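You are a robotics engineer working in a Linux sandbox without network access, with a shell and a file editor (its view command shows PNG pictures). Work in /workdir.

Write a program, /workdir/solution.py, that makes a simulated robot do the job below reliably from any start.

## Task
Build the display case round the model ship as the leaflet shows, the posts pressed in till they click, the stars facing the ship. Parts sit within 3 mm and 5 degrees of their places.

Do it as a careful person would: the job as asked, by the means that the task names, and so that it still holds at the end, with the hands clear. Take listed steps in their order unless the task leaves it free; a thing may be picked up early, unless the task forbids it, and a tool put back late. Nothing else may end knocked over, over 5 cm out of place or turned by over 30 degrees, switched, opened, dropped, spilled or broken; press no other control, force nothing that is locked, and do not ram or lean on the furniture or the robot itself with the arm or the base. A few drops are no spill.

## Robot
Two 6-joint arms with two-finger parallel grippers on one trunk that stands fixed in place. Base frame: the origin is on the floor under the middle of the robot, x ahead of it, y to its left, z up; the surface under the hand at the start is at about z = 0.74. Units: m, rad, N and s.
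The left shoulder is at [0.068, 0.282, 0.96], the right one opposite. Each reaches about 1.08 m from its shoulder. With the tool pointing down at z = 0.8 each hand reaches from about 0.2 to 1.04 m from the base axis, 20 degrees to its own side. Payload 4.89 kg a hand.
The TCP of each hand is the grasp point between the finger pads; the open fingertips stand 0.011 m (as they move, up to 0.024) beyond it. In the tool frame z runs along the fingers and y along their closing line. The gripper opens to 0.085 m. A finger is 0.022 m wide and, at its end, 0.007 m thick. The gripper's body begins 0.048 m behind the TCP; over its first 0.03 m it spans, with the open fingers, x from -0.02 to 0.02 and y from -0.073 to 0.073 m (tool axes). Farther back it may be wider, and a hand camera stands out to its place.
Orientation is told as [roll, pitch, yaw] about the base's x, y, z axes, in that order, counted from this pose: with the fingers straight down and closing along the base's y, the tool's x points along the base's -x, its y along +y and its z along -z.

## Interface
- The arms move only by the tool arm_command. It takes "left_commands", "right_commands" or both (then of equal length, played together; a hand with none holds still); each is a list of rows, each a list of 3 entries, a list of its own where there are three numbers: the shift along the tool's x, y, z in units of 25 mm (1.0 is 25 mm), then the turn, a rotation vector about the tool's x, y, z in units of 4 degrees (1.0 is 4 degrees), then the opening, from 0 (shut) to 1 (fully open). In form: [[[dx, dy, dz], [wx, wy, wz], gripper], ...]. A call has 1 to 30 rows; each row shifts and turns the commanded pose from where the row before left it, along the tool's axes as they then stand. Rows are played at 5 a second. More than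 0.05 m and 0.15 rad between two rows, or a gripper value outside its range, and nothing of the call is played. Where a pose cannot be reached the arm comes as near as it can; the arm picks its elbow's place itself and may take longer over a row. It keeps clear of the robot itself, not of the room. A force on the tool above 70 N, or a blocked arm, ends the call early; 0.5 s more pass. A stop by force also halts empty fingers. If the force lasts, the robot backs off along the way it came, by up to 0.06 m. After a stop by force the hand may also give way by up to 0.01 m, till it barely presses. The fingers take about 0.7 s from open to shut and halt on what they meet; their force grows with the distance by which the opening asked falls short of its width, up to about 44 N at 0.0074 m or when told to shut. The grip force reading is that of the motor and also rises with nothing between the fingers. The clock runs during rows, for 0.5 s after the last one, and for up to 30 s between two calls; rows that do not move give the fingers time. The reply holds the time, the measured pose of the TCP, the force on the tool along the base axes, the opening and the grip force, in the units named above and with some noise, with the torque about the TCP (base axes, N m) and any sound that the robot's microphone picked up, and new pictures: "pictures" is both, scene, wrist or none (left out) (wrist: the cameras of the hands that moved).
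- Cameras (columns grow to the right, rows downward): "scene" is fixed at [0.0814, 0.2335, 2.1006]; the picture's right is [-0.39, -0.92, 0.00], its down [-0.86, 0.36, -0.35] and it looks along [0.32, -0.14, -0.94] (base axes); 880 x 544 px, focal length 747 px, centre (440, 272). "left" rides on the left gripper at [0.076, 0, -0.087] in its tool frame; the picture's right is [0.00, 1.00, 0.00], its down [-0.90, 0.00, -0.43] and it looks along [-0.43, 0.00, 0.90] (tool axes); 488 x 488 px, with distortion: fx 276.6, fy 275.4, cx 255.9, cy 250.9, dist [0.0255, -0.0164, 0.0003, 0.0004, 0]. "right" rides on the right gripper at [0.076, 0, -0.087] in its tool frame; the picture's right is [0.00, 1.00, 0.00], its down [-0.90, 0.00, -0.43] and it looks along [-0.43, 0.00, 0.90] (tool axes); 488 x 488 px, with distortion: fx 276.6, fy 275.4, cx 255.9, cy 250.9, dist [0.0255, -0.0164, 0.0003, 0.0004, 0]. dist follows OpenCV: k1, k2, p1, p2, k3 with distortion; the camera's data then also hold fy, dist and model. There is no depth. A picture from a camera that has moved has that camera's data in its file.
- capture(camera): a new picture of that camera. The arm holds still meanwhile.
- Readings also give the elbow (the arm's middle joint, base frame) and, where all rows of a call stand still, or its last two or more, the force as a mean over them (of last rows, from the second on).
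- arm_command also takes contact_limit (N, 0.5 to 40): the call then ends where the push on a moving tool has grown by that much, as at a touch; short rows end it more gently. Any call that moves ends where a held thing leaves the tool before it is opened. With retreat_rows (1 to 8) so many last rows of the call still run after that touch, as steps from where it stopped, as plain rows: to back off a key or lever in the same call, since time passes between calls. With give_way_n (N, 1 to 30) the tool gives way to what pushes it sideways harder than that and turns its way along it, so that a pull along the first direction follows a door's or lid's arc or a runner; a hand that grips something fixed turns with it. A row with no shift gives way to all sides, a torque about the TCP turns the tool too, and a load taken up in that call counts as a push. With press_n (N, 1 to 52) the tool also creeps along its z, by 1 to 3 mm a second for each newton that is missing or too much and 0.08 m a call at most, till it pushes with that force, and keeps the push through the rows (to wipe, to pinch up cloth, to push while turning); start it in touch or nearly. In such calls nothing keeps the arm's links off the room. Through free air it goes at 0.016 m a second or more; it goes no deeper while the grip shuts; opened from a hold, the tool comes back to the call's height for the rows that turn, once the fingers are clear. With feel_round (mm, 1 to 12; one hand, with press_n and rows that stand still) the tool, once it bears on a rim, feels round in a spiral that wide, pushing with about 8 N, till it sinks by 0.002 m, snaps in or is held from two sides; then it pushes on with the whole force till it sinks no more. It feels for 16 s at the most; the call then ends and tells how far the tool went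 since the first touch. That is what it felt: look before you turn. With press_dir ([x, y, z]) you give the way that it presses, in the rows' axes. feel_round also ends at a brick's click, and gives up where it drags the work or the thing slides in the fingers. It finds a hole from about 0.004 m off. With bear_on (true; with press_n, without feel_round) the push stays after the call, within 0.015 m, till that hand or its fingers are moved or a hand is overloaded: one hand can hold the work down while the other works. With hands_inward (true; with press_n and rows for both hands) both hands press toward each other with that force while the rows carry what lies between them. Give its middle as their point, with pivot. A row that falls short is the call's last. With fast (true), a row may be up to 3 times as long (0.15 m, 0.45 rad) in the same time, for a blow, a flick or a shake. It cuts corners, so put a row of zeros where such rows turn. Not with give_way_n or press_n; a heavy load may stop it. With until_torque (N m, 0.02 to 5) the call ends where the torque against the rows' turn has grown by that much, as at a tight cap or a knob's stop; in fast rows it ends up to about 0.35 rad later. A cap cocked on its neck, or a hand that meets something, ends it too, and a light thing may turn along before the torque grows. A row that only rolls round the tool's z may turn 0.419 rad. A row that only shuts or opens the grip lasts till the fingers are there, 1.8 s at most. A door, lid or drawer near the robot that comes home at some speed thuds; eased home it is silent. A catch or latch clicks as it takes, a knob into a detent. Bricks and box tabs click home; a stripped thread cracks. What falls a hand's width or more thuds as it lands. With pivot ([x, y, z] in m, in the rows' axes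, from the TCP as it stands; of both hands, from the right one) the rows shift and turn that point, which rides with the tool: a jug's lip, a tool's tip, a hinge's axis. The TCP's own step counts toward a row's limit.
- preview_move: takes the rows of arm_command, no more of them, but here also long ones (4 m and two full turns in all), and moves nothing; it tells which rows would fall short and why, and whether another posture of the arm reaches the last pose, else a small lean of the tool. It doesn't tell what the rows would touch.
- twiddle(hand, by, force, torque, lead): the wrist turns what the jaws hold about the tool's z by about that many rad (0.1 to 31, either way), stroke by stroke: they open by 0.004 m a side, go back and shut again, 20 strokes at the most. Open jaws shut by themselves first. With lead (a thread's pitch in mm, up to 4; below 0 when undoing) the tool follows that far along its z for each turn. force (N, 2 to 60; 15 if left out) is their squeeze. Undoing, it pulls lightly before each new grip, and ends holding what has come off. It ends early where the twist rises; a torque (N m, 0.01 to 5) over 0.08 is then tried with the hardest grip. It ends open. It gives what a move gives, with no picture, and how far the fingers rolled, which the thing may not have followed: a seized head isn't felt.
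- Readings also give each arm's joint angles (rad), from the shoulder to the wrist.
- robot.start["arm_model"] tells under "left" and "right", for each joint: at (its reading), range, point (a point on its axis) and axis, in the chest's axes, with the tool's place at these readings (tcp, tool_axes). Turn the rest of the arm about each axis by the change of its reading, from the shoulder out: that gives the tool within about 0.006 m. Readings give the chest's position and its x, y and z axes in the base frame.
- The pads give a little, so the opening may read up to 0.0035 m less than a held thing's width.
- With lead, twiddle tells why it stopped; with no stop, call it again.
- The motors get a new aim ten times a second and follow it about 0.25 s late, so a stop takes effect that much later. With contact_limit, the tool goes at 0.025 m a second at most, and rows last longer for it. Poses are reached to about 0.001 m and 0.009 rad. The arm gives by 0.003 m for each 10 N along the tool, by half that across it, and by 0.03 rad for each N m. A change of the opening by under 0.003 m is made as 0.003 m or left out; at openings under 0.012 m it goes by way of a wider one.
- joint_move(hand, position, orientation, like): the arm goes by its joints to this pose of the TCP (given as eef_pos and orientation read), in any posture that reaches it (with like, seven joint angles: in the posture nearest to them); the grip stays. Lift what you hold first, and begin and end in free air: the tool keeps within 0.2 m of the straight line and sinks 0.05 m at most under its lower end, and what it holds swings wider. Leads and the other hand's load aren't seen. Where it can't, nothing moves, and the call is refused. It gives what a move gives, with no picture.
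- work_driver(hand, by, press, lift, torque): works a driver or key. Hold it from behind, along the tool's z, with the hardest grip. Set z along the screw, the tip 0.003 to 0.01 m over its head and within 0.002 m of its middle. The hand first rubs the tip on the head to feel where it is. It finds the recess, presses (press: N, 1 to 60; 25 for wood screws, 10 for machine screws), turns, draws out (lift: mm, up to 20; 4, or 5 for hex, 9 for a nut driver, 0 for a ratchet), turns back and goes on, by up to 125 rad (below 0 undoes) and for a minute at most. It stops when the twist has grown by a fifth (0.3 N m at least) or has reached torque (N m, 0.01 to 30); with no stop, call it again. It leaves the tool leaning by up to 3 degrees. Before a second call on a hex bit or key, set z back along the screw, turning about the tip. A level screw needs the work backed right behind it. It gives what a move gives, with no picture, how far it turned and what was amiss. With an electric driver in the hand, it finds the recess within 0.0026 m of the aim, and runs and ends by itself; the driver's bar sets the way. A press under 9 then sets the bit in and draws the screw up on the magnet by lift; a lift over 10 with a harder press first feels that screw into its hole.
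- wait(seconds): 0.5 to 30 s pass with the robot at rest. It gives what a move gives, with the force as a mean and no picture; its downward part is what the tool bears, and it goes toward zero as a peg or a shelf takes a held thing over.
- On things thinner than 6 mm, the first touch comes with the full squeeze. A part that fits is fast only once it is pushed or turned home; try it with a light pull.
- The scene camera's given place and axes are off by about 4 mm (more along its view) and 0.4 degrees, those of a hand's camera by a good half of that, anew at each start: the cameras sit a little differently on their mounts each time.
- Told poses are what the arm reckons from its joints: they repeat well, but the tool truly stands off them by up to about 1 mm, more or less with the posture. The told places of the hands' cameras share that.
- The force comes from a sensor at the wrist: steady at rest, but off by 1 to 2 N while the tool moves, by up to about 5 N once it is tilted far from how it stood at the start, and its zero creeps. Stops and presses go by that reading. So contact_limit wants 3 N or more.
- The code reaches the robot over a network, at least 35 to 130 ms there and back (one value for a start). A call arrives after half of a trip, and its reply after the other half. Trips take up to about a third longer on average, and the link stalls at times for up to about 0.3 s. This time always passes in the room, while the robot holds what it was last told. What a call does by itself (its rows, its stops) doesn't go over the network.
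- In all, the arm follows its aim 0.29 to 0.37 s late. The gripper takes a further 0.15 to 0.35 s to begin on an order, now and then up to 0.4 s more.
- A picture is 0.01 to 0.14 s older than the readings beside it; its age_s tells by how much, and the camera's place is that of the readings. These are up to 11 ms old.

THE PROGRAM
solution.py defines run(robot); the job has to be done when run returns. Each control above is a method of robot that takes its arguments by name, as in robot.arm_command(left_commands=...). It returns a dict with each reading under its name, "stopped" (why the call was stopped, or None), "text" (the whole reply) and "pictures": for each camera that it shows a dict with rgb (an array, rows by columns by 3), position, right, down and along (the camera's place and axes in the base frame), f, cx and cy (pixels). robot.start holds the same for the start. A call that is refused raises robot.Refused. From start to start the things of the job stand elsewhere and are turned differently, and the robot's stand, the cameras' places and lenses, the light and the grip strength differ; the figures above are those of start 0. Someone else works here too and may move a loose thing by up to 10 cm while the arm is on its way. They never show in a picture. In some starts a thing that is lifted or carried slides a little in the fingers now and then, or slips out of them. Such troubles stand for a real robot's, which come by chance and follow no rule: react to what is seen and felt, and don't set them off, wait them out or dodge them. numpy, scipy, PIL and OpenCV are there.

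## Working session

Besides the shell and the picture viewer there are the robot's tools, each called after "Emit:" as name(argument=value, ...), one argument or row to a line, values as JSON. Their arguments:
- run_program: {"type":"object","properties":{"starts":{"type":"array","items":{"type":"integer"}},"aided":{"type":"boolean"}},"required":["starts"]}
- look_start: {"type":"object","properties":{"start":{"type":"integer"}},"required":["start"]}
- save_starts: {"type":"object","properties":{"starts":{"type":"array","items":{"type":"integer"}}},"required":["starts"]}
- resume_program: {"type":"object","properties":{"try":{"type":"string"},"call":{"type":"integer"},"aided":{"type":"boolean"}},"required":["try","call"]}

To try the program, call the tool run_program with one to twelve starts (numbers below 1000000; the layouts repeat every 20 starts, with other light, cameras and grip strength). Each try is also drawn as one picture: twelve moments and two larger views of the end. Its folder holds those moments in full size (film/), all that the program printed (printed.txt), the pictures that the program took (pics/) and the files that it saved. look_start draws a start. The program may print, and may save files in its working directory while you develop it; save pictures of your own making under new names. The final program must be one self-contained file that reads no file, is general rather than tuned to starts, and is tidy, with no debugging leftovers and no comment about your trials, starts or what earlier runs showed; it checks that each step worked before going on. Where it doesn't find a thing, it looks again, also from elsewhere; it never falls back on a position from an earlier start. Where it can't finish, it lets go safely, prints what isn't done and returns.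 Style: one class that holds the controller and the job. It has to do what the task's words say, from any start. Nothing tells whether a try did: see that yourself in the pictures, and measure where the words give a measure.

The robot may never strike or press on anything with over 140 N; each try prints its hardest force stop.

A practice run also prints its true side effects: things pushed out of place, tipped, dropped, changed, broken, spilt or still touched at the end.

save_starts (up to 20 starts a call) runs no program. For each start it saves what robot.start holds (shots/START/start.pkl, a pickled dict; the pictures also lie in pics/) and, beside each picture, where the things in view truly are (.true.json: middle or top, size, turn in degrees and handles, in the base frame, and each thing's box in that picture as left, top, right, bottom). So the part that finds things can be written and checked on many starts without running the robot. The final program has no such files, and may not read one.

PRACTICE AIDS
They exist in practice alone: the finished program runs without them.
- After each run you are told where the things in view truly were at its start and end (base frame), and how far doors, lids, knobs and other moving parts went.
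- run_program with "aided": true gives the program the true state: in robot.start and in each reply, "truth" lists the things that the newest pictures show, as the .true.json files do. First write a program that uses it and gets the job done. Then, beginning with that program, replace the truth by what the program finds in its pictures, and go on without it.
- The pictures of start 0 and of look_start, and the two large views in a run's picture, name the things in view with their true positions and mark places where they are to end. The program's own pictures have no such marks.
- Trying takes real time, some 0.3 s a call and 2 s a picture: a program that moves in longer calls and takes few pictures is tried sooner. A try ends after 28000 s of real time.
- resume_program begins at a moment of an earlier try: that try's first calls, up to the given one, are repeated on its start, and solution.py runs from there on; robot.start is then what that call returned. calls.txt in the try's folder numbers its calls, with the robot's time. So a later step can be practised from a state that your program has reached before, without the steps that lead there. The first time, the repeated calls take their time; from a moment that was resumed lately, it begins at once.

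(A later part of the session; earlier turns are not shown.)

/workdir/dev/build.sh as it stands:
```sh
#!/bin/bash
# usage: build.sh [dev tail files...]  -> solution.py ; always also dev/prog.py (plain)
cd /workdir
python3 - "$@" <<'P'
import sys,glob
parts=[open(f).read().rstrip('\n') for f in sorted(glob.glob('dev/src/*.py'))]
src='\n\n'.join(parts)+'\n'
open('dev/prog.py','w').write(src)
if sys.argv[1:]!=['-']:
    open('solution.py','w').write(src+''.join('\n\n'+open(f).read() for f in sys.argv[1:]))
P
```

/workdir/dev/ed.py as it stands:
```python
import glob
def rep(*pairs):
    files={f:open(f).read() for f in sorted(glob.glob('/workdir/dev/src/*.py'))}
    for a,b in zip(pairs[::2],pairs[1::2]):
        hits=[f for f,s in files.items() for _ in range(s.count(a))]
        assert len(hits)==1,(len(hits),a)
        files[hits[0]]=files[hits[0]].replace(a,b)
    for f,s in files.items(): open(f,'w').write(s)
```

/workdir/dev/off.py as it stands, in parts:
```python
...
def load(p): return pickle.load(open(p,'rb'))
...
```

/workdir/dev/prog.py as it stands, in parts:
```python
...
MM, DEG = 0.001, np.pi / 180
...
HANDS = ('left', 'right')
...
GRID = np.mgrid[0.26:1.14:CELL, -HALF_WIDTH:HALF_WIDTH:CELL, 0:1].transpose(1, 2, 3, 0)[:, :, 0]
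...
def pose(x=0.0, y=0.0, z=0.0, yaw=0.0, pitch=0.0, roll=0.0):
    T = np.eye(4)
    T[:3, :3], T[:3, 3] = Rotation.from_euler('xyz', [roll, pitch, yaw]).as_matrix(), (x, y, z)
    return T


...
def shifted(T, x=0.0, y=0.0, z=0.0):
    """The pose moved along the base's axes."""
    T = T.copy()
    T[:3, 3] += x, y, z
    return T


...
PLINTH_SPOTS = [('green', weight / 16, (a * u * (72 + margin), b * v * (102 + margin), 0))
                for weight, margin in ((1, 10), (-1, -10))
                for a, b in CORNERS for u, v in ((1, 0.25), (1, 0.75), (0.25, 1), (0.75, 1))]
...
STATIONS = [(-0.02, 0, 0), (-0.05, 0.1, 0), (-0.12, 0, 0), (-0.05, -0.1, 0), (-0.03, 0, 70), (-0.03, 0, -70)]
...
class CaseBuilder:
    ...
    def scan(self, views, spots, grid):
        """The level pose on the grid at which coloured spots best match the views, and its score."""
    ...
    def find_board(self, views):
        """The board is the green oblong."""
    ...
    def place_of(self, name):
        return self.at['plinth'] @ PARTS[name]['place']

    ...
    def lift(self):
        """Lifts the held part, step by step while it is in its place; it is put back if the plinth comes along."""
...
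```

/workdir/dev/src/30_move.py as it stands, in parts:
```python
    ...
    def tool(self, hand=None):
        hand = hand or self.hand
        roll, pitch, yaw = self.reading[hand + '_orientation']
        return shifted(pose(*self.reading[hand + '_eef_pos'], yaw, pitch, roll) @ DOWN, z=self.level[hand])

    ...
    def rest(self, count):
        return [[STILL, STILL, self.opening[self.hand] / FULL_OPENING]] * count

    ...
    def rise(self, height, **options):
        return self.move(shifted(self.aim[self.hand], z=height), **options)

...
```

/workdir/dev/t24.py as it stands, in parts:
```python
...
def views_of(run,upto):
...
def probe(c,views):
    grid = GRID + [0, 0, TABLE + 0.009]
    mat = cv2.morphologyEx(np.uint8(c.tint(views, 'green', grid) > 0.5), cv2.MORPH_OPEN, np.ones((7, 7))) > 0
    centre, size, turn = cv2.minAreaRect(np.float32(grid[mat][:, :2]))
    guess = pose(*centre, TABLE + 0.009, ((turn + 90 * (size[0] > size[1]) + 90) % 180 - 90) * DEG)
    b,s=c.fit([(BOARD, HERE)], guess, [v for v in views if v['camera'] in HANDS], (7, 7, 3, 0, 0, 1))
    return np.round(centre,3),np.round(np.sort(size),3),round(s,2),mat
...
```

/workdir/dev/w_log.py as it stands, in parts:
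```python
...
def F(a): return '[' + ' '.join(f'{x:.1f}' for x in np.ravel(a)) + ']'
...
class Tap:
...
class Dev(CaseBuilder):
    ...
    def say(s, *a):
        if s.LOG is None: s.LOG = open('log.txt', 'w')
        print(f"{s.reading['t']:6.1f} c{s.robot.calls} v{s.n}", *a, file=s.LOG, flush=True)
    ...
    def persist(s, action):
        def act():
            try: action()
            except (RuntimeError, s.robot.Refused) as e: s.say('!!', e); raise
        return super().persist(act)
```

View /tmp/m3.png

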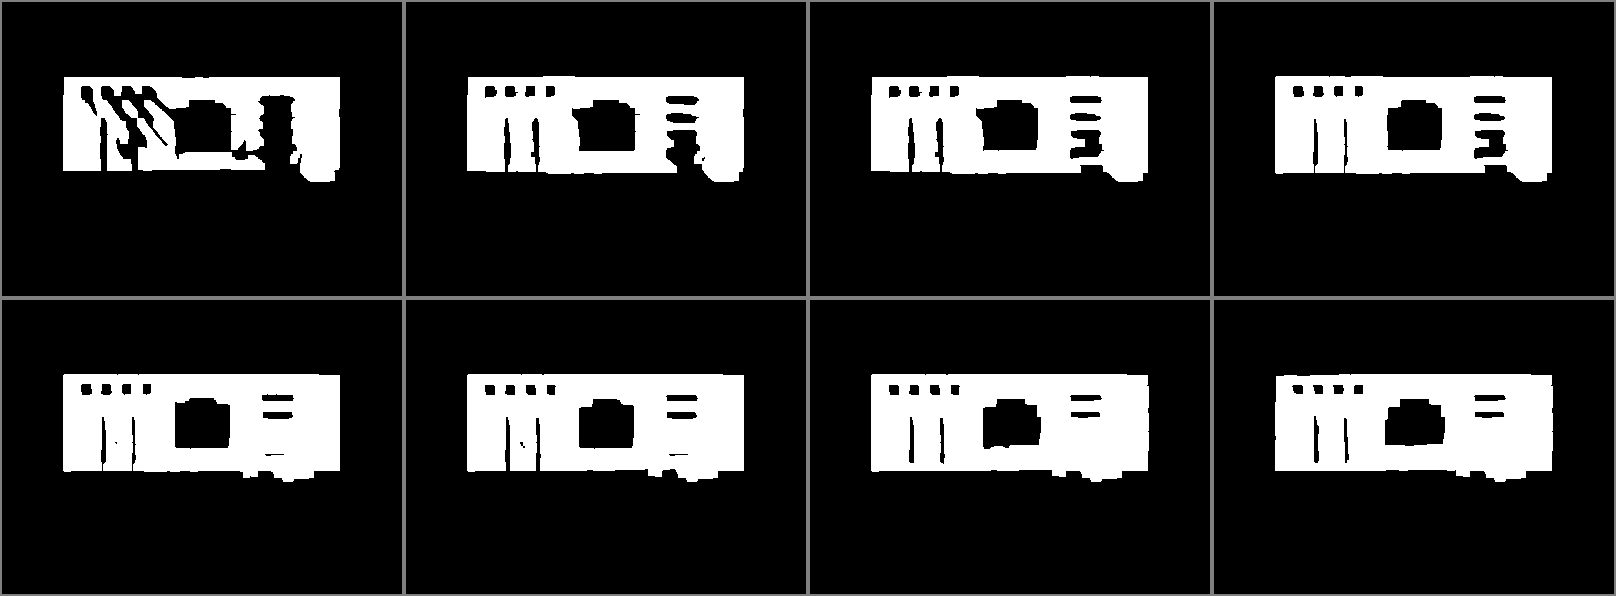

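```bash
cd /workdir/dev; cat > t25.py <<'E'
from t24 import *
c,V=views_of('066_start277',135)
for seed in range(3):
    c.random=np.random.default_rng(seed); c.at.clear()
    views=V[:3]; rest=V[3:]; b=c.find_board(views); print('board',None if b is None else np.round(b[:3,3],4))
    if b is None: continue
    c.at['board']=b; out=[]
    while True:
        T,s=c.scan(views, PLINTH_SPOTS, GRID + [0, 0, b[2, 3] + 0.024]); out.append((np.round(T[:2,3],3).tolist(),round(float(s),2)))
        if not rest or seed: break
        views=views[-18:]+rest[:6]; rest=rest[6:]
    print(out)
print('all recent runs, first three views')
for run in sorted(os.path.basename(p) for p in glob.glob('/workdir/runs/06[36]_start*')):
    c,V=views_of(run,7); V=V[:3]; r=probe(c,V); b=c.find_board(V)
    if b is None: print(run,'no board',r[:3]); continue
    c.at['board']=b; T,s=c.scan(V, PLINTH_SPOTS, GRID + [0, 0, b[2, 3] + 0.024]); print(run,r[:3],np.round(b[:3,3],3),np.round(T[:2,3],3),round(float(s),2))
E
time python3 t25.py
```

```text
board [ 0.6248 -0.0026  0.7499]
[([0.605, -0.009], 0.68), ([0.617, 0.0], 0.68), ([0.62, -0.006], 0.64), ([0.62, -0.006], 0.64), ([0.617, -0.003], 0.72), ([0.617, -0.003], 0.73), ([0.617, 0.0], 0.74), ([0.614, -0.003], 0.78), ([0.623, -0.003], 0.93)]
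board [ 0.6248 -0.0026  0.7499]
[([0.605, -0.009], 0.68)]
board [ 0.6248 -0.0026  0.7499]
[([0.605, -0.009], 0.68)]
all recent runs, first three views
063_start257 (array([ 0.63 , -0.002]), array([0.285, 0.825]), np.float64(0.8)) [0.629 0.004 0.75 ] [0.62 0.  ] 0.94
063_start258 (array([0.782, 0.003]), array([0.294, 0.828]), np.float64(0.91)) [0.776 0.001 0.751] [0.776 0.006] 0.99
063_start259 (array([0.622, 0.001]), array([0.279, 0.819]), np.float64(0.76)) [0.626 0.003 0.746] [0.617 0.   ] 0.96
063_start260 (array([ 0.627, -0.002]), array([0.285, 0.825]), np.float64(0.77)) [ 0.63  -0.002  0.749] [ 0.623 -0.003] 0.8
063_start261 (array([ 0.78 , -0.006]), array([0.297, 0.828]), np.float64(0.79)) [ 0.775 -0.004  0.745] [ 0.782 -0.009] 0.99
063_start262 (array([ 0.731, -0.001]), array([0.288, 0.825]), np.float64(0.78)) [ 0.726 -0.004  0.75 ] [0.728 0.   ] 0.99
063_start263 (array([ 0.626, -0.   ]), array([0.288, 0.822]), np.float64(0.79)) [0.624 0.001 0.75 ] [0.617 0.   ] 0.97
063_start264 (array([ 0.728, -0.   ]), array([0.282, 0.822]), np.float64(0.76)) [0.727 0.003 0.748] [0.722 0.   ] 0.99
063_start265 (array([0.727, 0.   ]), array([0.284, 0.828]), np.float64(0.73)) [0.728 0.001 0.749] [0.722 0.   ] 0.99
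063_start266 (array([ 0.786, -0.001]), array([0.309, 0.825]), np.float64(0.78)) [ 0.775 -0.002  0.75 ] [0.767 0.003] 0.97
063_start267 (array([0.785, 0.003]), array([0.288, 0.822]), np.float64(0.81)) [ 0.78  -0.001  0.749] [0.776 0.003] 0.99
063_start268 (array([0.678, 0.   ]), array([0.291, 0.828]), np.float64(0.7)) [ 0.679 -0.004  0.747] [0.671 0.   ] 0.97
066_start269 (array([ 0.776, -0.003]), array([0.288, 0.822]), np.float64(0.85)) [ 0.777 -0.002  0.746] [ 0.773 -0.003] 0.98
066_start270 (array([ 0.777, -0.001]), array([0.29 , 0.827]), np.float64(0.65)) [ 0.774 -0.002  0.746] [0.77  0.003] 0.99
066_start271 (array([ 0.773, -0.003]), array([0.276, 0.822]), np.float64(0.88)) [0.776 0.001 0.749] [0.746 0.174] 0.46
066_start272 (array([0.771, 0.004]), array([0.285, 0.831]), np.float64(0.85)) [ 0.777 -0.001  0.751] [0.764 0.009] 0.96
066_start273 (array([0.789, 0.001]), array([0.309, 0.831]), np.float64(0.86)) [ 0.777 -0.005  0.748] [0.77  0.006] 0.98
066_start274 (array([ 0.627, -0.001]), array([0.29 , 0.827]), np.float64(0.81)) [ 0.625 -0.001  0.748] [ 0.62  -0.003] 0.95
066_start275 (array([ 0.676, -0.003]), array([0.297, 0.828]), np.float64(0.68)) [0.678 0.004 0.75 ] [ 0.659 -0.015] 0.61
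066_start276 (array([ 0.672, -0.002]), array([0.279, 0.825]), np.float64(0.71)) [ 0.676 -0.005  0.748] [0.668 0.003] 0.99
066_start277 (array([ 0.641, -0.003]), array([0.312, 0.828]), np.float64(0.74)) [ 0.625 -0.003  0.75 ] [ 0.605 -0.009] 0.68
066_start278 (array([0.784, 0.   ]), array([0.303, 0.822]), np.float64(0.84)) [ 0.776 -0.001  0.748] [ 0.77  -0.003] 0.97
066_start279 (array([0.626, 0.002]), array([0.285, 0.826]), np.float64(0.73)) [ 0.628 -0.001  0.747] [0.62 0.  ] 0.95
066_start282 (array([ 0.725, -0.003]), array([0.286, 0.829]), np.float64(0.79)) [0.726 0.001 0.749] [ 0.719 -0.003] 0.97
real	0m9.895s
user	0m14.126s
sys	0m0.356s
```

```bash
cd /workdir/dev; python3 - <<'E'
from ed import rep
rep('''        """The plinth is the oblong hole in the green; its x points to the back, like the board's."""
        plinth, score = self.scan(views, PLINTH_SPOTS, GRID + [0, 0, self.at['board'][2, 3] + 0.024])
        return plinth @ pose(yaw=np.pi * (plinth[:, 0] @ self.at['board'][:, 0] < 0)) if score > 0.75 else None
''','''        """The plinth is the oblong hole in the green, in all views together or else in one of the newest alone;
        its x points to the back, like the board's."""
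        for chosen in [views] + [[view] for view in views[-len(STATIONS):]]:
            plinth, score = self.scan(chosen, PLINTH_SPOTS, GRID + [0, 0, self.at['board'][2, 3] + 0.024])
            if score > 0.75:
                return plinth @ pose(yaw=np.pi * (plinth[:, 0] @ self.at['board'][:, 0] < 0))
        return None
''')
E
./build.sh -; cat > t26.py <<'E'
from t24 import *
for run,upto in (('066_start277',135),('066_start275',22),('066_start271',22),('063_start260',22),('066_start270',22),('063_start262',22)):
    c,V=views_of(run,upto); b=c.at['board']=c.find_board(V[:3]); G=GRID+[0,0,b[2,3]+0.024]; out=[]
    for v in V:
        T,s=c.scan([v],PLINTH_SPOTS,G); out.append(f"{v['n']}{v['camera'][0]} {s:.2f}"+(f"({1000*norm(T[:2,3]-b[:2,3]+[0.005,0]):.0f}mm)" if s>0.6 else ''))
    print(run,' '.join(out))
E
time python3 t26.py
cat > w_x8.py <<'E'
def run(robot):
    now = robot.start; d = pickle.load(open('/workdir/runs/064_start262/v034.pkl', 'rb'))
    tap = Tap(robot); tap.start = pickle.load(open('/workdir/shots/2/start.pkl', 'rb'))
    c = Dev(tap); tap.owner = c; c.reading = now
    for k in ('mount', 'at', 'held', 'grasp', 'hand', 'lost', 'home', 'done', 'stand', 'level', 'opening', 'tries'): setattr(c, k, d[k])
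    c.aim = {h: c.tool(h) for h in HANDS}; name = c.held = 'starry panel'; c.opening['left'] = 0.0
    c.at.pop(name); c.home.discard(name); c.grasp = inv(c.tool()) @ shifted(c.place_of(name), z=0.131)
    c.rise(-0.1, stride=0.005, touch=5)
    c.say('down', F(c.tool()[:3, 3] / MM), c.reading['left_wrist_force'])
    try: c.lift(); c.say('lifted', F(c.tool()[:3, 3] / MM), c.reading['left_wrist_force'])
    except RuntimeError as e: print(e)
    c.persist(c.install_next); print(sorted(c.done))
E
./build.sh dev/w_log.py dev/w_x8.py
```

```text
066_start277 004s 0.62(13mm) 005l 0.51 006r 0.54 008r 1.00(0mm) 011r 0.93(0mm) 014r 0.98(3mm) 016r 0.93(3mm) 019r 1.00(5mm) 022r 0.99(6mm) 026l 0.43 029l 0.37 031l 0.40 034l 0.63(9mm) 036l 0.39 040l 0.64(9mm) 044r 0.40 047r 0.52 049r 0.45 052r 0.43 054r 0.70(5mm) 058r 0.38 062l 0.66(16mm) 065l 0.58 067l 0.41 070l 0.61(6mm) 072l 0.41 075l 0.73(10mm) 080r 0.61(12mm) 082r 0.56 084r 0.37 087r 0.44 089r 0.74(3mm) 092r 0.39 096l 0.30 098l 0.46 101l 0.32 103l 0.29 106l 0.36 109r 0.32 112r 0.40 114r 0.31 116r 0.26 119r 0.35 121r 0.27 124r 1.00(0mm) 128r 0.83(6mm) 131r 0.93(5mm) 133r 0.95(6mm) 135r 1.00(0mm)
066_start275 004s 0.54 005l 0.42 006r 0.48 008r 0.99(1mm) 011r 0.87(2mm) 014r 0.92(2mm) 016r 0.89(2mm) 019r 0.93(2mm) 022r 0.96(4mm)
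066_start271 004s 0.39 005l 0.43 006r 0.40 008r 0.90(7mm) 011r 0.68(7mm) 014r 0.63(10mm) 016r 0.67(7mm) 019r 0.72(5mm) 022r 0.60(4mm)
063_start260 004s 0.46 005l 0.49 006r 0.57 008r 0.98(2mm) 014r 0.86(2mm) 016r 0.93(5mm) 020r 0.93(2mm) 022r 0.98(2mm)
066_start270 004s 0.99(6mm) 005l 0.48 006r 0.46 009r 1.00(2mm) 014r 0.83(3mm) 017r 0.93(7mm) 020r 0.97(6mm) 022r 1.00(2mm)
063_start262 004s 0.99(8mm) 005l 0.41 006r 0.43 009r 1.00(2mm) 014r 0.79(5mm) 017r 0.95(5mm) 020r 0.97(4mm) 022r 1.00(2mm)
real	0m12.081s
user	0m12.571s
sys	0m0.339s
```

Emit:
resume_program(
  try="063_start262",
  call=211,
  aided=true,
)

```text
start 262: the program ran to its end; ended at 467 s after 18 calls; force stops 0; side effects: none; picture: runs/067_start262/film.png
truly, at the start (base frame, m): model ship middle [0.513, 0.022, 0.755], turned 159.0 degrees; short clear panel middle [0.653, 0.225, 0.794], turned -90.0 degrees; short clear panel middle [0.703, 0.225, 0.794], turned -90.0 degrees; long clear panel middle [0.753, 0.225, 0.794], turned -90.0 degrees; starry panel middle [0.803, 0.225, 0.794], turned -90.0 degrees; clear cover middle [0.778, -0.25, 0.772], turned -90.0 degrees; corner post middle [0.628, -0.165, 0.808], turned -90.0 degrees; corner post middle [0.628, -0.225, 0.808], turned -90.0 degrees; corner post middle [0.628, -0.285, 0.808], turned -90.0 degrees; corner post middle [0.628, -0.345, 0.808], turned -90.0 degrees; black plinth middle [0.723, 0.0, 0.774], turned -90.0 degrees; project board middle [0.728, 0.0, 0.756], turned -90.0 degrees
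truly, at the end (base frame, m): model ship middle [0.724, -0.006, 0.806], turned -91.0 degrees; short clear panel middle [0.653, 0.225, 0.794], turned -90.0 degrees; short clear panel middle [0.703, 0.225, 0.794], turned -90.0 degrees; long clear panel middle [0.753, 0.225, 0.794], turned -90.0 degrees; starry panel middle [0.781, 0.002, 0.818], turned -90.0 degrees; clear cover middle [0.778, -0.25, 0.772], turned -90.0 degrees; corner post middle [0.78, 0.088, 0.817], turned -90.0 degrees; corner post middle [0.668, 0.088, 0.817], turned -90.0 degrees; corner post middle [0.781, -0.084, 0.817], turned -90.0 degrees; corner post middle [0.669, -0.084, 0.817], turned -90.0 degrees; black plinth middle [0.724, 0.002, 0.774], turned -90.0 degrees; project board middle [0.728, 0.0, 0.756], turned -90.0 degrees; leaflet middle [0.983, 0.0, 0.873], turned -90.0 degrees
['back left post', 'back right post', 'front left post', 'front right post', 'ship', 'starry panel']
```

```bash
cd /workdir/dev; cp solution_v8_tested.py ../solution.py; cut -c1-200 $(ls -d ../runs/*_start262 | tail -1)/log.txt
```

```text
 434.0 c1 v0 down [781.2 0.0 910.3] [2.4, -0.6, -0.1]
 437.2 c3 v0 lifted [780.1 0.6 947.2] [1.2, -0.3, -0.5]
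 440.1 c5 v1 in hand q 0.21 left lean [-0.4 -0.1] yaw -90 slid [0.0 0.0 -0.0 0.0 0.0 0.0] err [-1.0 -0.5 -0.8] yaw -0.3 tilt 0.5/1
 440.1 c5 v1 plinth q 0.89 moved [-0.6 1.2 0.0 0.0 0.0 0.1]
 454.5 c11 v1 lowered True [0.6 -0.4 0.4 -0.2 -0.5 0.2] F [0.8, -0.1, 2.3]
 456.1 c12 v1 press 5  [780.9 1.5 851.4] [0.1, 0.9, 4.3] False
 456.1 c12 v1 let go [0.6 -0.3 0.2 -0.3 -0.5 0.2]
 467.4 c18 v2 plinth q 0.87 moved [1.5 0.2 -0.0 0.0 0.0 0.1]
 467.4 c18 v2 locate ship q 0.85 moved [-0.0 0.1 0.6 0.5 0.1 -0.8] err [0.7 -0.1 -0.7] yaw 0.1 tilt 0.5/0
```

```bash
cd /workdir/dev; sed -i 's/c.rise(-0.1, stride=0.005, touch=5)/c.rise(-0.066, stride=0.005)/' w_x8.py; ./build.sh dev/w_log.py dev/w_x8.py
```

```text
(no output)
```

Emit:
resume_program(
  try="063_start262",
  call=211,
  aided=true,
)

```text
start 262: the program ran to its end; ended at 620 s after 75 calls; force stops 0; side effects: none; picture: runs/068_start262/film.png
truly, at the start (base frame, m): model ship middle [0.513, 0.022, 0.755], turned 159.0 degrees; short clear panel middle [0.653, 0.225, 0.794], turned -90.0 degrees; short clear panel middle [0.703, 0.225, 0.794], turned -90.0 degrees; long clear panel middle [0.753, 0.225, 0.794], turned -90.0 degrees; starry panel middle [0.803, 0.225, 0.794], turned -90.0 degrees; clear cover middle [0.778, -0.25, 0.772], turned -90.0 degrees; corner post middle [0.628, -0.165, 0.808], turned -90.0 degrees; corner post middle [0.628, -0.225, 0.808], turned -90.0 degrees; corner post middle [0.628, -0.285, 0.808], turned -90.0 degrees; corner post middle [0.628, -0.345, 0.808], turned -90.0 degrees; black plinth middle [0.723, 0.0, 0.774], turned -90.0 degrees; project board middle [0.728, 0.0, 0.756], turned -90.0 degrees
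truly, at the end (base frame, m): model ship middle [0.728, -0.009, 0.806], turned -90.0 degrees; short clear panel middle [0.653, 0.225, 0.794], turned -90.0 degrees; short clear panel middle [0.703, 0.225, 0.794], turned -90.0 degrees; long clear panel middle [0.753, 0.225, 0.794], turned -90.0 degrees; starry panel middle [0.784, -0.001, 0.818], turned -90.0 degrees; clear cover middle [0.778, -0.25, 0.772], turned -90.0 degrees; corner post middle [0.784, 0.085, 0.817], turned -90.0 degrees; corner post middle [0.672, 0.086, 0.817], turned -90.0 degrees; corner post middle [0.784, -0.087, 0.817], turned -90.0 degrees; corner post middle [0.672, -0.086, 0.817], turned -90.0 degrees; black plinth middle [0.728, -0.001, 0.774], turned -90.0 degrees; project board middle [0.728, 0.0, 0.756], turned -90.0 degrees; leaflet middle [0.983, 0.0, 0.873], turned -90.0 degrees
the starry panel stuck in the plinth and was put back
507 s: the starry panel is not where it was
['back left post', 'back right post', 'front left post', 'front right post', 'ship', 'starry panel']
```

```bash
cd /workdir/dev; cut -c1-200 $(ls -d ../runs/*_start262 | tail -1)/log.txt; ./build.sh; awk 'length>120{print FILENAME": "FNR": "length}' ../solution.py; diff ../solution.py solution_v8_tested.py
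```

```text
 433.7 c1 v0 down [780.9 0.3 916.4] [0.5, 0.5, -9.0]
 437.6 c3 v0 let go [0.0 0.0 0.0 -0.0 0.0 0.0]
 441.8 c6 v0 LOST starry panel [([0.784, -0.002, 0.871], -90.0, 2)]
 493.4 c27 v10 FOUND starry panel q 0.83 4 views, on board [56.0 0.8 76.2 2.4 -0.4 -0.2] err [0.2 0.7 -1.5] yaw -0.4 tilt 2.4/2
 493.4 c27 v10 == fetch starry panel
 506.6 c30 v11 locate starry panel q 0.35 moved [0.0 0.0 0.0 -0.0 0.0 -0.0] err [0.2 0.7 -1.5] yaw -0.4 tilt 2.4/2
 506.6 c30 v11 !! the starry panel is not where it was
 506.6 c30 v11 LOST starry panel [([0.784, -0.002, 0.871], -90.0, 2)]
 559.1 c51 v21 FOUND starry panel q 0.83 4 views, on board [55.9 0.8 76.3 2.4 -0.3 -0.2] err [0.1 0.6 -1.4] yaw -0.4 tilt 2.5/2
 559.1 c51 v21 == fetch starry panel
 578.7 c55 v22 locate starry panel q 0.69 moved [-0.0 0.3 0.1 0.2 -0.0 -0.1] err [0.0 0.8 -1.4] yaw -0.4 tilt 2.7/2
 592.8 c63 v22 fetched starry panel w [2.9] F 33.9 left lean [2.7 -0.4] yaw -90 hold [0.0 -0.3 75.7] err [0.1 0.1 -1.1] yaw -0.4 tilt 2.8/2
 595.5 c65 v23 in hand q 0.89 left lean [0.0 0.0] yaw -91 slid [0.0 0.0 0.0 -0.0 -0.0 0.0] err [0.3 0.2 -0.6] yaw -0.5 tilt 0.1/0
 595.5 c65 v23 plinth q 0.91 moved [4.4 -1.0 0.0 0.0 0.0 -0.1]
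 606.4 c68 v23 lowered False [-0.1 0.1 -0.1 0.2 0.0 0.0] F [0.7, 0.4, 1.2]
 607.9 c69 v23 press 5  [784.1 -1.0 849.6] [0.2, -0.2, 4.9] False
 607.9 c69 v23 let go [-0.1 0.1 -0.3 0.3 0.0 0.0]
 619.6 c75 v24 plinth q 0.86 moved [-0.2 -0.4 -0.0 0.0 0.0 0.1]
 619.6 c75 v24 locate ship q 0.84 moved [-0.0 -0.5 -0.2 0.3 -0.2 -0.1] err [0.5 0.2 -1.5] yaw -0.4 tilt 0.3/0
746,752c746,748
<         """The plinth is the oblong hole in the green, in all views together or else in one of the newest alone;
<         its x points to the back, like the board's."""
<         for chosen in [views] + [[view] for view in views[-len(STATIONS):]]:
<             plinth, score = self.scan(chosen, PLINTH_SPOTS, GRID + [0, 0, self.at['board'][2, 3] + 0.024])
<             if score > 0.75:
<                 return plinth @ pose(yaw=np.pi * (plinth[:, 0] @ self.at['board'][:, 0] < 0))
<         return None
---
>         """The plinth is the oblong hole in the green; its x points to the back, like the board's."""
>         plinth, score = self.scan(views, PLINTH_SPOTS, GRID + [0, 0, self.at['board'][2, 3] + 0.024])
>         return plinth @ pose(yaw=np.pi * (plinth[:, 0] @ self.at['board'][:, 0] < 0)) if score > 0.75 else None
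```

Emit:
run_program(
  starts=[297,300,301,302,303,304,305,306,307,308,311,315],
  aided=false,
)

```text
start 297: the program ran to its end; ended at 569 s after 279 calls; force stops 0; side effects: none; picture: runs/069_start297/film.png
truly, at the start (base frame, m): model ship middle [0.595, 0.454, 0.76], turned -175.0 degrees; short clear panel middle [0.553, 0.225, 0.794], turned -90.0 degrees; short clear panel middle [0.603, 0.225, 0.794], turned -90.0 degrees; long clear panel middle [0.653, 0.225, 0.794], turned -90.0 degrees; starry panel middle [0.703, 0.225, 0.794], turned -90.0 degrees; clear cover middle [0.678, -0.25, 0.772], turned -90.0 degrees; corner post middle [0.528, -0.165, 0.808], turned -90.0 degrees; corner post middle [0.528, -0.225, 0.808], turned -90.0 degrees; corner post middle [0.528, -0.285, 0.808], turned -90.0 degrees; corner post middle [0.528, -0.345, 0.808], turned -90.0 degrees; black plinth middle [0.623, 0.0, 0.774], turned -90.0 degrees; project board middle [0.628, 0.0, 0.756], turned -90.0 degrees; leaflet middle [0.883, 0.0, 0.873], turned -90.0 degrees
truly, at the end (base frame, m): model ship middle [0.623, -0.003, 0.806], turned -87.0 degrees; short clear panel middle [0.627, -0.08, 0.818], turned 3.0 degrees; short clear panel middle [0.618, 0.091, 0.818], turned 3.0 degrees; long clear panel middle [0.567, 0.002, 0.818], turned -87.0 degrees; starry panel middle [0.679, 0.008, 0.818], turned -87.0 degrees; clear cover middle [0.623, 0.006, 0.877], turned -87.0 degrees; corner post middle [0.673, 0.094, 0.817], turned -87.0 degrees; corner post middle [0.562, 0.088, 0.817], turned -87.0 degrees; corner post middle [0.684, -0.077, 0.817], turned -87.0 degrees; corner post middle [0.572, -0.084, 0.817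], turned -87.0 degrees
113 s: the ship did not go in
The display case is built.

start 300: the program ran to its end; ended at 535 s after 281 calls; force stops 0; side effects: none; picture: runs/069_start300/film.png
truly, at the start (base frame, m): model ship middle [0.506, 0.368, 0.764], turned -177.0 degrees; short clear panel middle [0.553, 0.225, 0.794], turned -90.0 degrees; short clear panel middle [0.603, 0.225, 0.794], turned -90.0 degrees; long clear panel middle [0.653, 0.225, 0.794], turned -90.0 degrees; starry panel middle [0.703, 0.225, 0.794], turned -90.0 degrees; clear cover middle [0.678, -0.25, 0.772], turned -90.0 degrees; corner post middle [0.528, -0.165, 0.808], turned -90.0 degrees; corner post middle [0.528, -0.225, 0.808], turned -90.0 degrees; corner post middle [0.528, -0.285, 0.808], turned -90.0 degrees; corner post middle [0.528, -0.345, 0.808], turned -90.0 degrees; black plinth middle [0.623, 0.0, 0.774], turned -90.0 degrees; project board middle [0.628, 0.0, 0.756], turned -90.0 degrees; leaflet middle [0.883, 0.0, 0.873], turned -90.0 degrees
truly, at the end (base frame, m): model ship middle [0.622, -0.007, 0.806], turned -90.0 degrees; short clear panel middle [0.622, -0.085, 0.818], turned 0.0 degrees; short clear panel middle [0.623, 0.087, 0.818], turned 0.0 degrees; long clear panel middle [0.566, 0.002, 0.818], turned -90.0 degrees; starry panel middle [0.678, 0.002, 0.818], turned -90.0 degrees; clear cover middle [0.622, 0.002, 0.877], turned -90.0 degrees; corner post middle [0.678, 0.087, 0.817], turned -90.0 degrees; corner post middle [0.566, 0.087, 0.817], turned -90.0 degrees; corner post middle [0.678, -0.085, 0.817], turned -90.0 degrees; corner post middle [0.566, -0.085, 0.817], turned -90.0 degrees
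The display case is built.

start 301: the program ran to its end; ended at 532 s after 266 calls; force stops 0; side effects: none; picture: runs/069_start301/film.png
truly, at the start (base frame, m): model ship middle [0.663, 0.347, 0.764], turned 82.0 degrees; short clear panel middle [0.703, 0.225, 0.794], turned -90.0 degrees; short clear panel middle [0.753, 0.225, 0.794], turned -90.0 degrees; long clear panel middle [0.803, 0.225, 0.794], turned -90.0 degrees; starry panel middle [0.853, 0.225, 0.794], turned -90.0 degrees; clear cover middle [0.828, -0.25, 0.772], turned -90.0 degrees; corner post middle [0.678, -0.165, 0.808], turned -90.0 degrees; corner post middle [0.678, -0.225, 0.808], turned -90.0 degrees; corner post middle [0.678, -0.285, 0.808], turned -90.0 degrees; corner post middle [0.678, -0.345, 0.808], turned -90.0 degrees; black plinth middle [0.773, 0.0, 0.774], turned -90.0 degrees; project board middle [0.778, 0.0, 0.756], turned -90.0 degrees; leaflet middle [1.033, 0.0, 0.873], turned -90.0 degrees
truly, at the end (base frame, m): model ship middle [0.774, -0.007, 0.806], turned -90.0 degrees; short clear panel middle [0.774, 0.087, 0.818], turned 0.0 degrees; short clear panel middle [0.775, -0.085, 0.818], turned 0.0 degrees; long clear panel middle [0.718, 0.0, 0.818], turned -90.0 degrees; starry panel middle [0.83, 0.001, 0.818], turned -90.0 degrees; clear cover middle [0.774, 0.001, 0.877], turned -90.0 degrees; corner post middle [0.829, 0.087, 0.817], turned -90.0 degrees; corner post middle [0.717, 0.087, 0.817], turned -90.0 degrees; corner post middle [0.83, -0.085, 0.817], turned -90.0 degrees; corner post middle [0.718, -0.085, 0.817], turned -90.0 degrees
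The display case is built.

start 302: the program ran to its end; ended at 557 s after 296 calls; force stops 0; side effects: none; picture: runs/069_start302/film.png
truly, at the start (base frame, m): model ship middle [0.513, 0.022, 0.755], turned 159.0 degrees; short clear panel middle [0.653, 0.225, 0.794], turned -90.0 degrees; short clear panel middle [0.703, 0.225, 0.794], turned -90.0 degrees; long clear panel middle [0.753, 0.225, 0.794], turned -90.0 degrees; starry panel middle [0.803, 0.225, 0.794], turned -90.0 degrees; clear cover middle [0.778, -0.25, 0.772], turned -90.0 degrees; corner post middle [0.628, -0.165, 0.808], turned -90.0 degrees; corner post middle [0.628, -0.225, 0.808], turned -90.0 degrees; corner post middle [0.628, -0.285, 0.808], turned -90.0 degrees; corner post middle [0.628, -0.345, 0.808], turned -90.0 degrees; black plinth middle [0.723, 0.0, 0.774], turned -90.0 degrees; project board middle [0.728, 0.0, 0.756], turned -90.0 degrees
truly, at the end (base frame, m): model ship middle [0.725, -0.007, 0.806], turned -90.0 degrees; short clear panel middle [0.725, 0.086, 0.818], turned 0.0 degrees; short clear panel middle [0.725, -0.085, 0.818], turned 0.0 degrees; long clear panel middle [0.669, 0.0, 0.818], turned -90.0 degrees; starry panel middle [0.781, 0.001, 0.818], turned -90.0 degrees; clear cover middle [0.725, 0.001, 0.877], turned -90.0 degrees; corner post middle [0.781, 0.087, 0.817], turned -90.0 degrees; corner post middle [0.669, 0.087, 0.817], turned -90.0 degrees; corner post middle [0.781, -0.085, 0.817], turned -91.0 degrees; corner post middle [0.669, -0.085, 0.817], turned -91.0 degrees
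The display case is built.

start 303: the program ran to its end; ended at 545 s after 291 calls; force stops 0; side effects: none; picture: runs/069_start303/film.png
truly, at the start (base frame, m): model ship middle [0.631, 0.439, 0.761], turned 156.0 degrees; short clear panel middle [0.553, 0.225, 0.794], turned -90.0 degrees; short clear panel middle [0.603, 0.225, 0.794], turned -90.0 degrees; long clear panel middle [0.653, 0.225, 0.794], turned -90.0 degrees; starry panel middle [0.703, 0.225, 0.794], turned -90.0 degrees; clear cover middle [0.678, -0.25, 0.772], turned -90.0 degrees; corner post middle [0.528, -0.165, 0.808], turned -90.0 degrees; corner post middle [0.528, -0.225, 0.808], turned -90.0 degrees; corner post middle [0.528, -0.285, 0.808], turned -90.0 degrees; corner post middle [0.528, -0.345, 0.808], turned -90.0 degrees; black plinth middle [0.623, 0.0, 0.774], turned -90.0 degrees; project board middle [0.628, 0.0, 0.756], turned -90.0 degrees; leaflet middle [0.883, 0.0, 0.873], turned -90.0 degrees
truly, at the end (base frame, m): model ship middle [0.623, -0.008, 0.806], turned -90.0 degrees; short clear panel middle [0.623, -0.086, 0.818], turned 0.0 degrees; short clear panel middle [0.623, 0.086, 0.818], turned 0.0 degrees; long clear panel middle [0.567, 0.0, 0.818], turned -90.0 degrees; starry panel middle [0.679, 0.0, 0.818], turned -90.0 degrees; clear cover middle [0.623, 0.0, 0.877], turned -90.0 degrees; corner post middle [0.679, 0.086, 0.817], turned -90.0 degrees; corner post middle [0.567, 0.086, 0.817], turned -90.0 degrees; corner post middle [0.679, -0.086, 0.817], turned -90.0 degrees; corner post middle [0.567, -0.086, 0.817], turned -90.0 degrees
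The display case is built.

start 304: the program ran to its end; ended at 553 s after 294 calls; force stops 0; side effects: none; picture: runs/069_start304/film.png
truly, at the start (base frame, m): model ship middle [0.824, 0.42, 0.764], turned 102.0 degrees; short clear panel middle [0.653, 0.225, 0.794], turned -90.0 degrees; short clear panel middle [0.703, 0.225, 0.794], turned -90.0 degrees; long clear panel middle [0.753, 0.225, 0.794], turned -90.0 degrees; starry panel middle [0.803, 0.225, 0.794], turned -90.0 degrees; clear cover middle [0.778, -0.25, 0.772], turned -90.0 degrees; corner post middle [0.628, -0.165, 0.808], turned -90.0 degrees; corner post middle [0.628, -0.225, 0.808], turned -90.0 degrees; corner post middle [0.628, -0.285, 0.808], turned -90.0 degrees; corner post middle [0.628, -0.345, 0.808], turned -90.0 degrees; black plinth middle [0.723, 0.0, 0.774], turned -90.0 degrees; project board middle [0.728, 0.0, 0.756], turned -90.0 degrees
truly, at the end (base frame, m): model ship middle [0.724, -0.007, 0.806], turned -90.0 degrees; short clear panel middle [0.724, -0.084, 0.818], turned 0.0 degrees; short clear panel middle [0.723, 0.088, 0.818], turned 0.0 degrees; long clear panel middle [0.668, 0.002, 0.818], turned -90.0 degrees; starry panel middle [0.78, 0.001, 0.818], turned -90.0 degrees; clear cover middle [0.724, 0.002, 0.877], turned -90.0 degrees; corner post middle [0.78, 0.087, 0.817], turned -90.0 degrees; corner post middle [0.668, 0.087, 0.817], turned -90.0 degrees; corner post middle [0.78, -0.085, 0.817], turned -90.0 degrees; corner post middle [0.668, -0.085, 0.817], turned -90.0 degrees
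208 s: the front left post did not go in
The display case is built.

start 305: the program ran to its end; ended at 589 s after 285 calls; force stops 0; side effects: none; picture: runs/069_start305/film.png
truly, at the start (base frame, m): model ship middle [0.896, 0.464, 0.755], turned 56.0 degrees; short clear panel middle [0.653, 0.225, 0.794], turned -90.0 degrees; short clear panel middle [0.703, 0.225, 0.794], turned -90.0 degrees; long clear panel middle [0.753, 0.225, 0.794], turned -90.0 degrees; starry panel middle [0.803, 0.225, 0.794], turned -90.0 degrees; clear cover middle [0.778, -0.25, 0.772], turned -90.0 degrees; corner post middle [0.628, -0.165, 0.808], turned -90.0 degrees; corner post middle [0.628, -0.225, 0.808], turned -90.0 degrees; corner post middle [0.628, -0.285, 0.808], turned -90.0 degrees; corner post middle [0.628, -0.345, 0.808], turned -90.0 degrees; black plinth middle [0.723, 0.0, 0.774], turned -90.0 degrees; project board middle [0.728, 0.0, 0.756], turned -90.0 degrees; leaflet middle [0.983, 0.0, 0.873], turned -90.0 degrees
truly, at the end (base frame, m): model ship middle [0.723, -0.009, 0.806], turned -90.0 degrees; short clear panel middle [0.724, -0.086, 0.818], turned 0.0 degrees; short clear panel middle [0.723, 0.085, 0.818], turned 0.0 degrees; long clear panel middle [0.667, -0.001, 0.818], turned -90.0 degrees; starry panel middle [0.78, 0.0, 0.818], turned -90.0 degrees; clear cover middle [0.723, 0.0, 0.877], turned -90.0 degrees; corner post middle [0.779, 0.086, 0.817], turned -90.0 degrees; corner post middle [0.667, 0.085, 0.817], turned -90.0 degrees; corner post middle [0.779, -0.086, 0.817], turned -89.0 degrees; corner post middle [0.667, -0.087, 0.817], turned -90.0 degrees
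The display case is built.

start 306: the program ran to its end; ended at 575 s after 288 calls; force stops 0; side effects: none; picture: runs/069_start306/film.png
truly, at the start (base frame, m): model ship middle [0.628, 0.311, 0.764], turned 152.0 degrees; short clear panel middle [0.703, 0.225, 0.794], turned -90.0 degrees; short clear panel middle [0.753, 0.225, 0.794], turned -90.0 degrees; long clear panel middle [0.803, 0.225, 0.794], turned -90.0 degrees; starry panel middle [0.853, 0.225, 0.794], turned -90.0 degrees; clear cover middle [0.828, -0.25, 0.772], turned -90.0 degrees; corner post middle [0.678, -0.165, 0.808], turned -90.0 degrees; corner post middle [0.678, -0.225, 0.808], turned -90.0 degrees; corner post middle [0.678, -0.285, 0.808], turned -90.0 degrees; corner post middle [0.678, -0.345, 0.808], turned -90.0 degrees; black plinth middle [0.773, 0.0, 0.774], turned -90.0 degrees; project board middle [0.778, 0.0, 0.756], turned -90.0 degrees
truly, at the end (base frame, m): model ship middle [0.774, -0.008, 0.806], turned -91.0 degrees; short clear panel middle [0.774, -0.087, 0.818], turned -1.0 degrees; short clear panel middle [0.775, 0.086, 0.818], turned -1.0 degrees; long clear panel middle [0.718, 0.0, 0.818], turned -91.0 degrees; starry panel middle [0.83, -0.001, 0.818], turned -91.0 degrees; clear cover middle [0.774, -0.001, 0.877], turned -90.0 degrees; corner post middle [0.831, 0.085, 0.817], turned -91.0 degrees; corner post middle [0.719, 0.086, 0.817], turned -90.0 degrees; corner post middle [0.829, -0.087, 0.817], turned -90.0 degrees; corner post middle [0.717, -0.086, 0.817], turned -90.0 degrees
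282 s: the front right post did not go in
The display case is built.

start 307: the program ran to its end; ended at 561 s after 286 calls; force stops 0; side effects: none; picture: runs/069_start307/film.png
truly, at the start (base frame, m): model ship middle [0.622, 0.092, 0.764], turned -134.0 degrees; short clear panel middle [0.703, 0.225, 0.794], turned -90.0 degrees; short clear panel middle [0.753, 0.225, 0.794], turned -90.0 degrees; long clear panel middle [0.803, 0.225, 0.794], turned -90.0 degrees; starry panel middle [0.853, 0.225, 0.794], turned -90.0 degrees; clear cover middle [0.828, -0.25, 0.772], turned -90.0 degrees; corner post middle [0.678, -0.165, 0.808], turned -90.0 degrees; corner post middle [0.678, -0.225, 0.808], turned -90.0 degrees; corner post middle [0.678, -0.285, 0.808], turned -90.0 degrees; corner post middle [0.678, -0.345, 0.808], turned -90.0 degrees; black plinth middle [0.773, 0.0, 0.774], turned -90.0 degrees; project board middle [0.778, 0.0, 0.756], turned -90.0 degrees
truly, at the end (base frame, m): model ship middle [0.774, -0.008, 0.806], turned -90.0 degrees; short clear panel middle [0.773, 0.086, 0.818], turned 0.0 degrees; short clear panel middle [0.774, -0.086, 0.818], turned 0.0 degrees; long clear panel middle [0.718, 0.0, 0.818], turned -90.0 degrees; starry panel middle [0.83, 0.0, 0.818], turned -90.0 degrees; clear cover middle [0.774, 0.0, 0.877], turned -90.0 degrees; corner post middle [0.83, 0.086, 0.817], turned -90.0 degrees; corner post middle [0.718, 0.086, 0.817], turned -91.0 degrees; corner post middle [0.83, -0.086, 0.817], turned -90.0 degrees; corner post middle [0.718, -0.086, 0.817], turned -90.0 degrees
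The display case is built.

start 308: the program ran to its end; ended at 563 s after 288 calls; force stops 0; side effects: none; picture: runs/069_start308/film.png
truly, at the start (base frame, m): model ship middle [0.683, 0.43, 0.764], turned 69.0 degrees; short clear panel middle [0.603, 0.225, 0.794], turned -90.0 degrees; short clear panel middle [0.653, 0.225, 0.794], turned -90.0 degrees; long clear panel middle [0.703, 0.225, 0.794], turned -90.0 degrees; starry panel middle [0.753, 0.225, 0.794], turned -90.0 degrees; clear cover middle [0.728, -0.25, 0.772], turned -90.0 degrees; corner post middle [0.578, -0.165, 0.808], turned -90.0 degrees; corner post middle [0.578, -0.225, 0.808], turned -90.0 degrees; corner post middle [0.578, -0.285, 0.808], turned -90.0 degrees; corner post middle [0.578, -0.345, 0.808], turned -90.0 degrees; black plinth middle [0.673, 0.0, 0.774], turned -90.0 degrees; project board middle [0.678, 0.0, 0.756], turned -90.0 degrees; leaflet middle [0.933, 0.0, 0.873], turned -90.0 degrees
truly, at the end (base frame, m): model ship middle [0.673, -0.008, 0.806], turned -90.0 degrees; short clear panel middle [0.672, 0.087, 0.818], turned 0.0 degrees; short clear panel middle [0.673, -0.086, 0.818], turned 0.0 degrees; long clear panel middle [0.617, 0.0, 0.818], turned -90.0 degrees; starry panel middle [0.729, 0.0, 0.818], turned -90.0 degrees; clear cover middle [0.673, 0.0, 0.877], turned -90.0 degrees; corner post middle [0.729, 0.086, 0.817], turned -90.0 degrees; corner post middle [0.617, 0.086, 0.817], turned -90.0 degrees; corner post middle [0.729, -0.086, 0.817], turned -90.0 degrees; corner post middle [0.617, -0.086, 0.817], turned -90.0 degrees
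The display case is built.

start 311: the program ran to its end; ended at 534 s after 278 calls; force stops 0; side effects: none; picture: runs/069_start311/film.png
truly, at the start (base frame, m): model ship middle [0.767, 0.493, 0.755], turned -67.0 degrees; short clear panel middle [0.703, 0.225, 0.794], turned -90.0 degrees; short clear panel middle [0.753, 0.225, 0.794], turned -90.0 degrees; long clear panel middle [0.803, 0.225, 0.794], turned -90.0 degrees; starry panel middle [0.853, 0.225, 0.794], turned -90.0 degrees; clear cover middle [0.828, -0.25, 0.772], turned -90.0 degrees; corner post middle [0.678, -0.165, 0.808], turned -90.0 degrees; corner post middle [0.678, -0.225, 0.808], turned -90.0 degrees; corner post middle [0.678, -0.285, 0.808], turned -90.0 degrees; corner post middle [0.678, -0.345, 0.808], turned -90.0 degrees; black plinth middle [0.773, 0.0, 0.774], turned -90.0 degrees; project board middle [0.778, 0.0, 0.756], turned -90.0 degrees
truly, at the end (base frame, m): model ship middle [0.772, -0.009, 0.806], turned -90.0 degrees; short clear panel middle [0.771, -0.086, 0.818], turned -1.0 degrees; short clear panel middle [0.773, 0.086, 0.818], turned 0.0 degrees; long clear panel middle [0.716, 0.0, 0.818], turned -90.0 degrees; starry panel middle [0.828, -0.001, 0.818], turned -90.0 degrees; clear cover middle [0.772, 0.0, 0.877], turned -90.0 degrees; corner post middle [0.829, 0.085, 0.817], turned -90.0 degrees; corner post middle [0.717, 0.086, 0.817], turned -90.0 degrees; corner post middle [0.828, -0.087, 0.817], turned -91.0 degrees; corner post middle [0.716, -0.086, 0.817], turned -91.0 degrees
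The display case is built.

start 315: the program ran to its end; ended at 3763 s after 1666 calls; force stops 0; side effects: none; picture: runs/069_start315/film.png
truly, at the start (base frame, m): model ship middle [0.666, 0.428, 0.763], turned -77.0 degrees; short clear panel middle [0.603, 0.225, 0.794], turned -90.0 degrees; short clear panel middle [0.653, 0.225, 0.794], turned -90.0 degrees; long clear panel middle [0.703, 0.225, 0.794], turned -90.0 degrees; starry panel middle [0.753, 0.225, 0.794], turned -90.0 degrees; clear cover middle [0.728, -0.25, 0.772], turned -90.0 degrees; corner post middle [0.578, -0.165, 0.808], turned -90.0 degrees; corner post middle [0.578, -0.225, 0.808], turned -90.0 degrees; corner post middle [0.578, -0.285, 0.808], turned -90.0 degrees; corner post middle [0.578, -0.345, 0.808], turned -90.0 degrees; black plinth middle [0.673, 0.0, 0.774], turned -90.0 degrees; project board middle [0.678, 0.0, 0.756], turned -90.0 degrees; leaflet middle [0.933, 0.0, 0.873], turned -90.0 degrees
truly, at the end (base frame, m): model ship middle [0.676, 0.0, 0.806], turned -89.0 degrees; short clear panel middle [0.677, -0.078, 0.818], turned 1.0 degrees; short clear panel middle [0.674, 0.094, 0.818], turned 1.0 degrees; long clear panel middle [0.619, 0.007, 0.818], turned -89.0 degrees; starry panel middle [0.731, 0.009, 0.818], turned -89.0 degrees; clear cover middle [0.402, -0.133, 0.753], turned -91.0 degrees; corner post middle [0.729, 0.095, 0.817], turned -89.0 degrees; corner post middle [0.617, 0.093, 0.817], turned -89.0 degrees; corner post middle [0.733, -0.076, 0.817], turned -88.0 degrees; corner post middle [0.621, -0.079, 0.817], turned -89.0 degrees
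662 s: the cover did not go in
696 s: the cover did not go in
729 s: the cover did not go in
766 s: the cover was set down for a new grip
849 s: the plinth is not where it was
961 s: the cover slipped out of the fingers
1310 s: the plinth is nowhere to be seen
1658 s: the plinth is nowhere to be seen
2009 s: the plinth is nowhere to be seen
2360 s: the plinth is nowhere to be seen
2711 s: the plinth is nowhere to be seen
3060 s: the plinth is nowhere to be seen
3408 s: the plinth is nowhere to be seen
3758 s: the plinth is nowhere to be seen
Not done: cover
```

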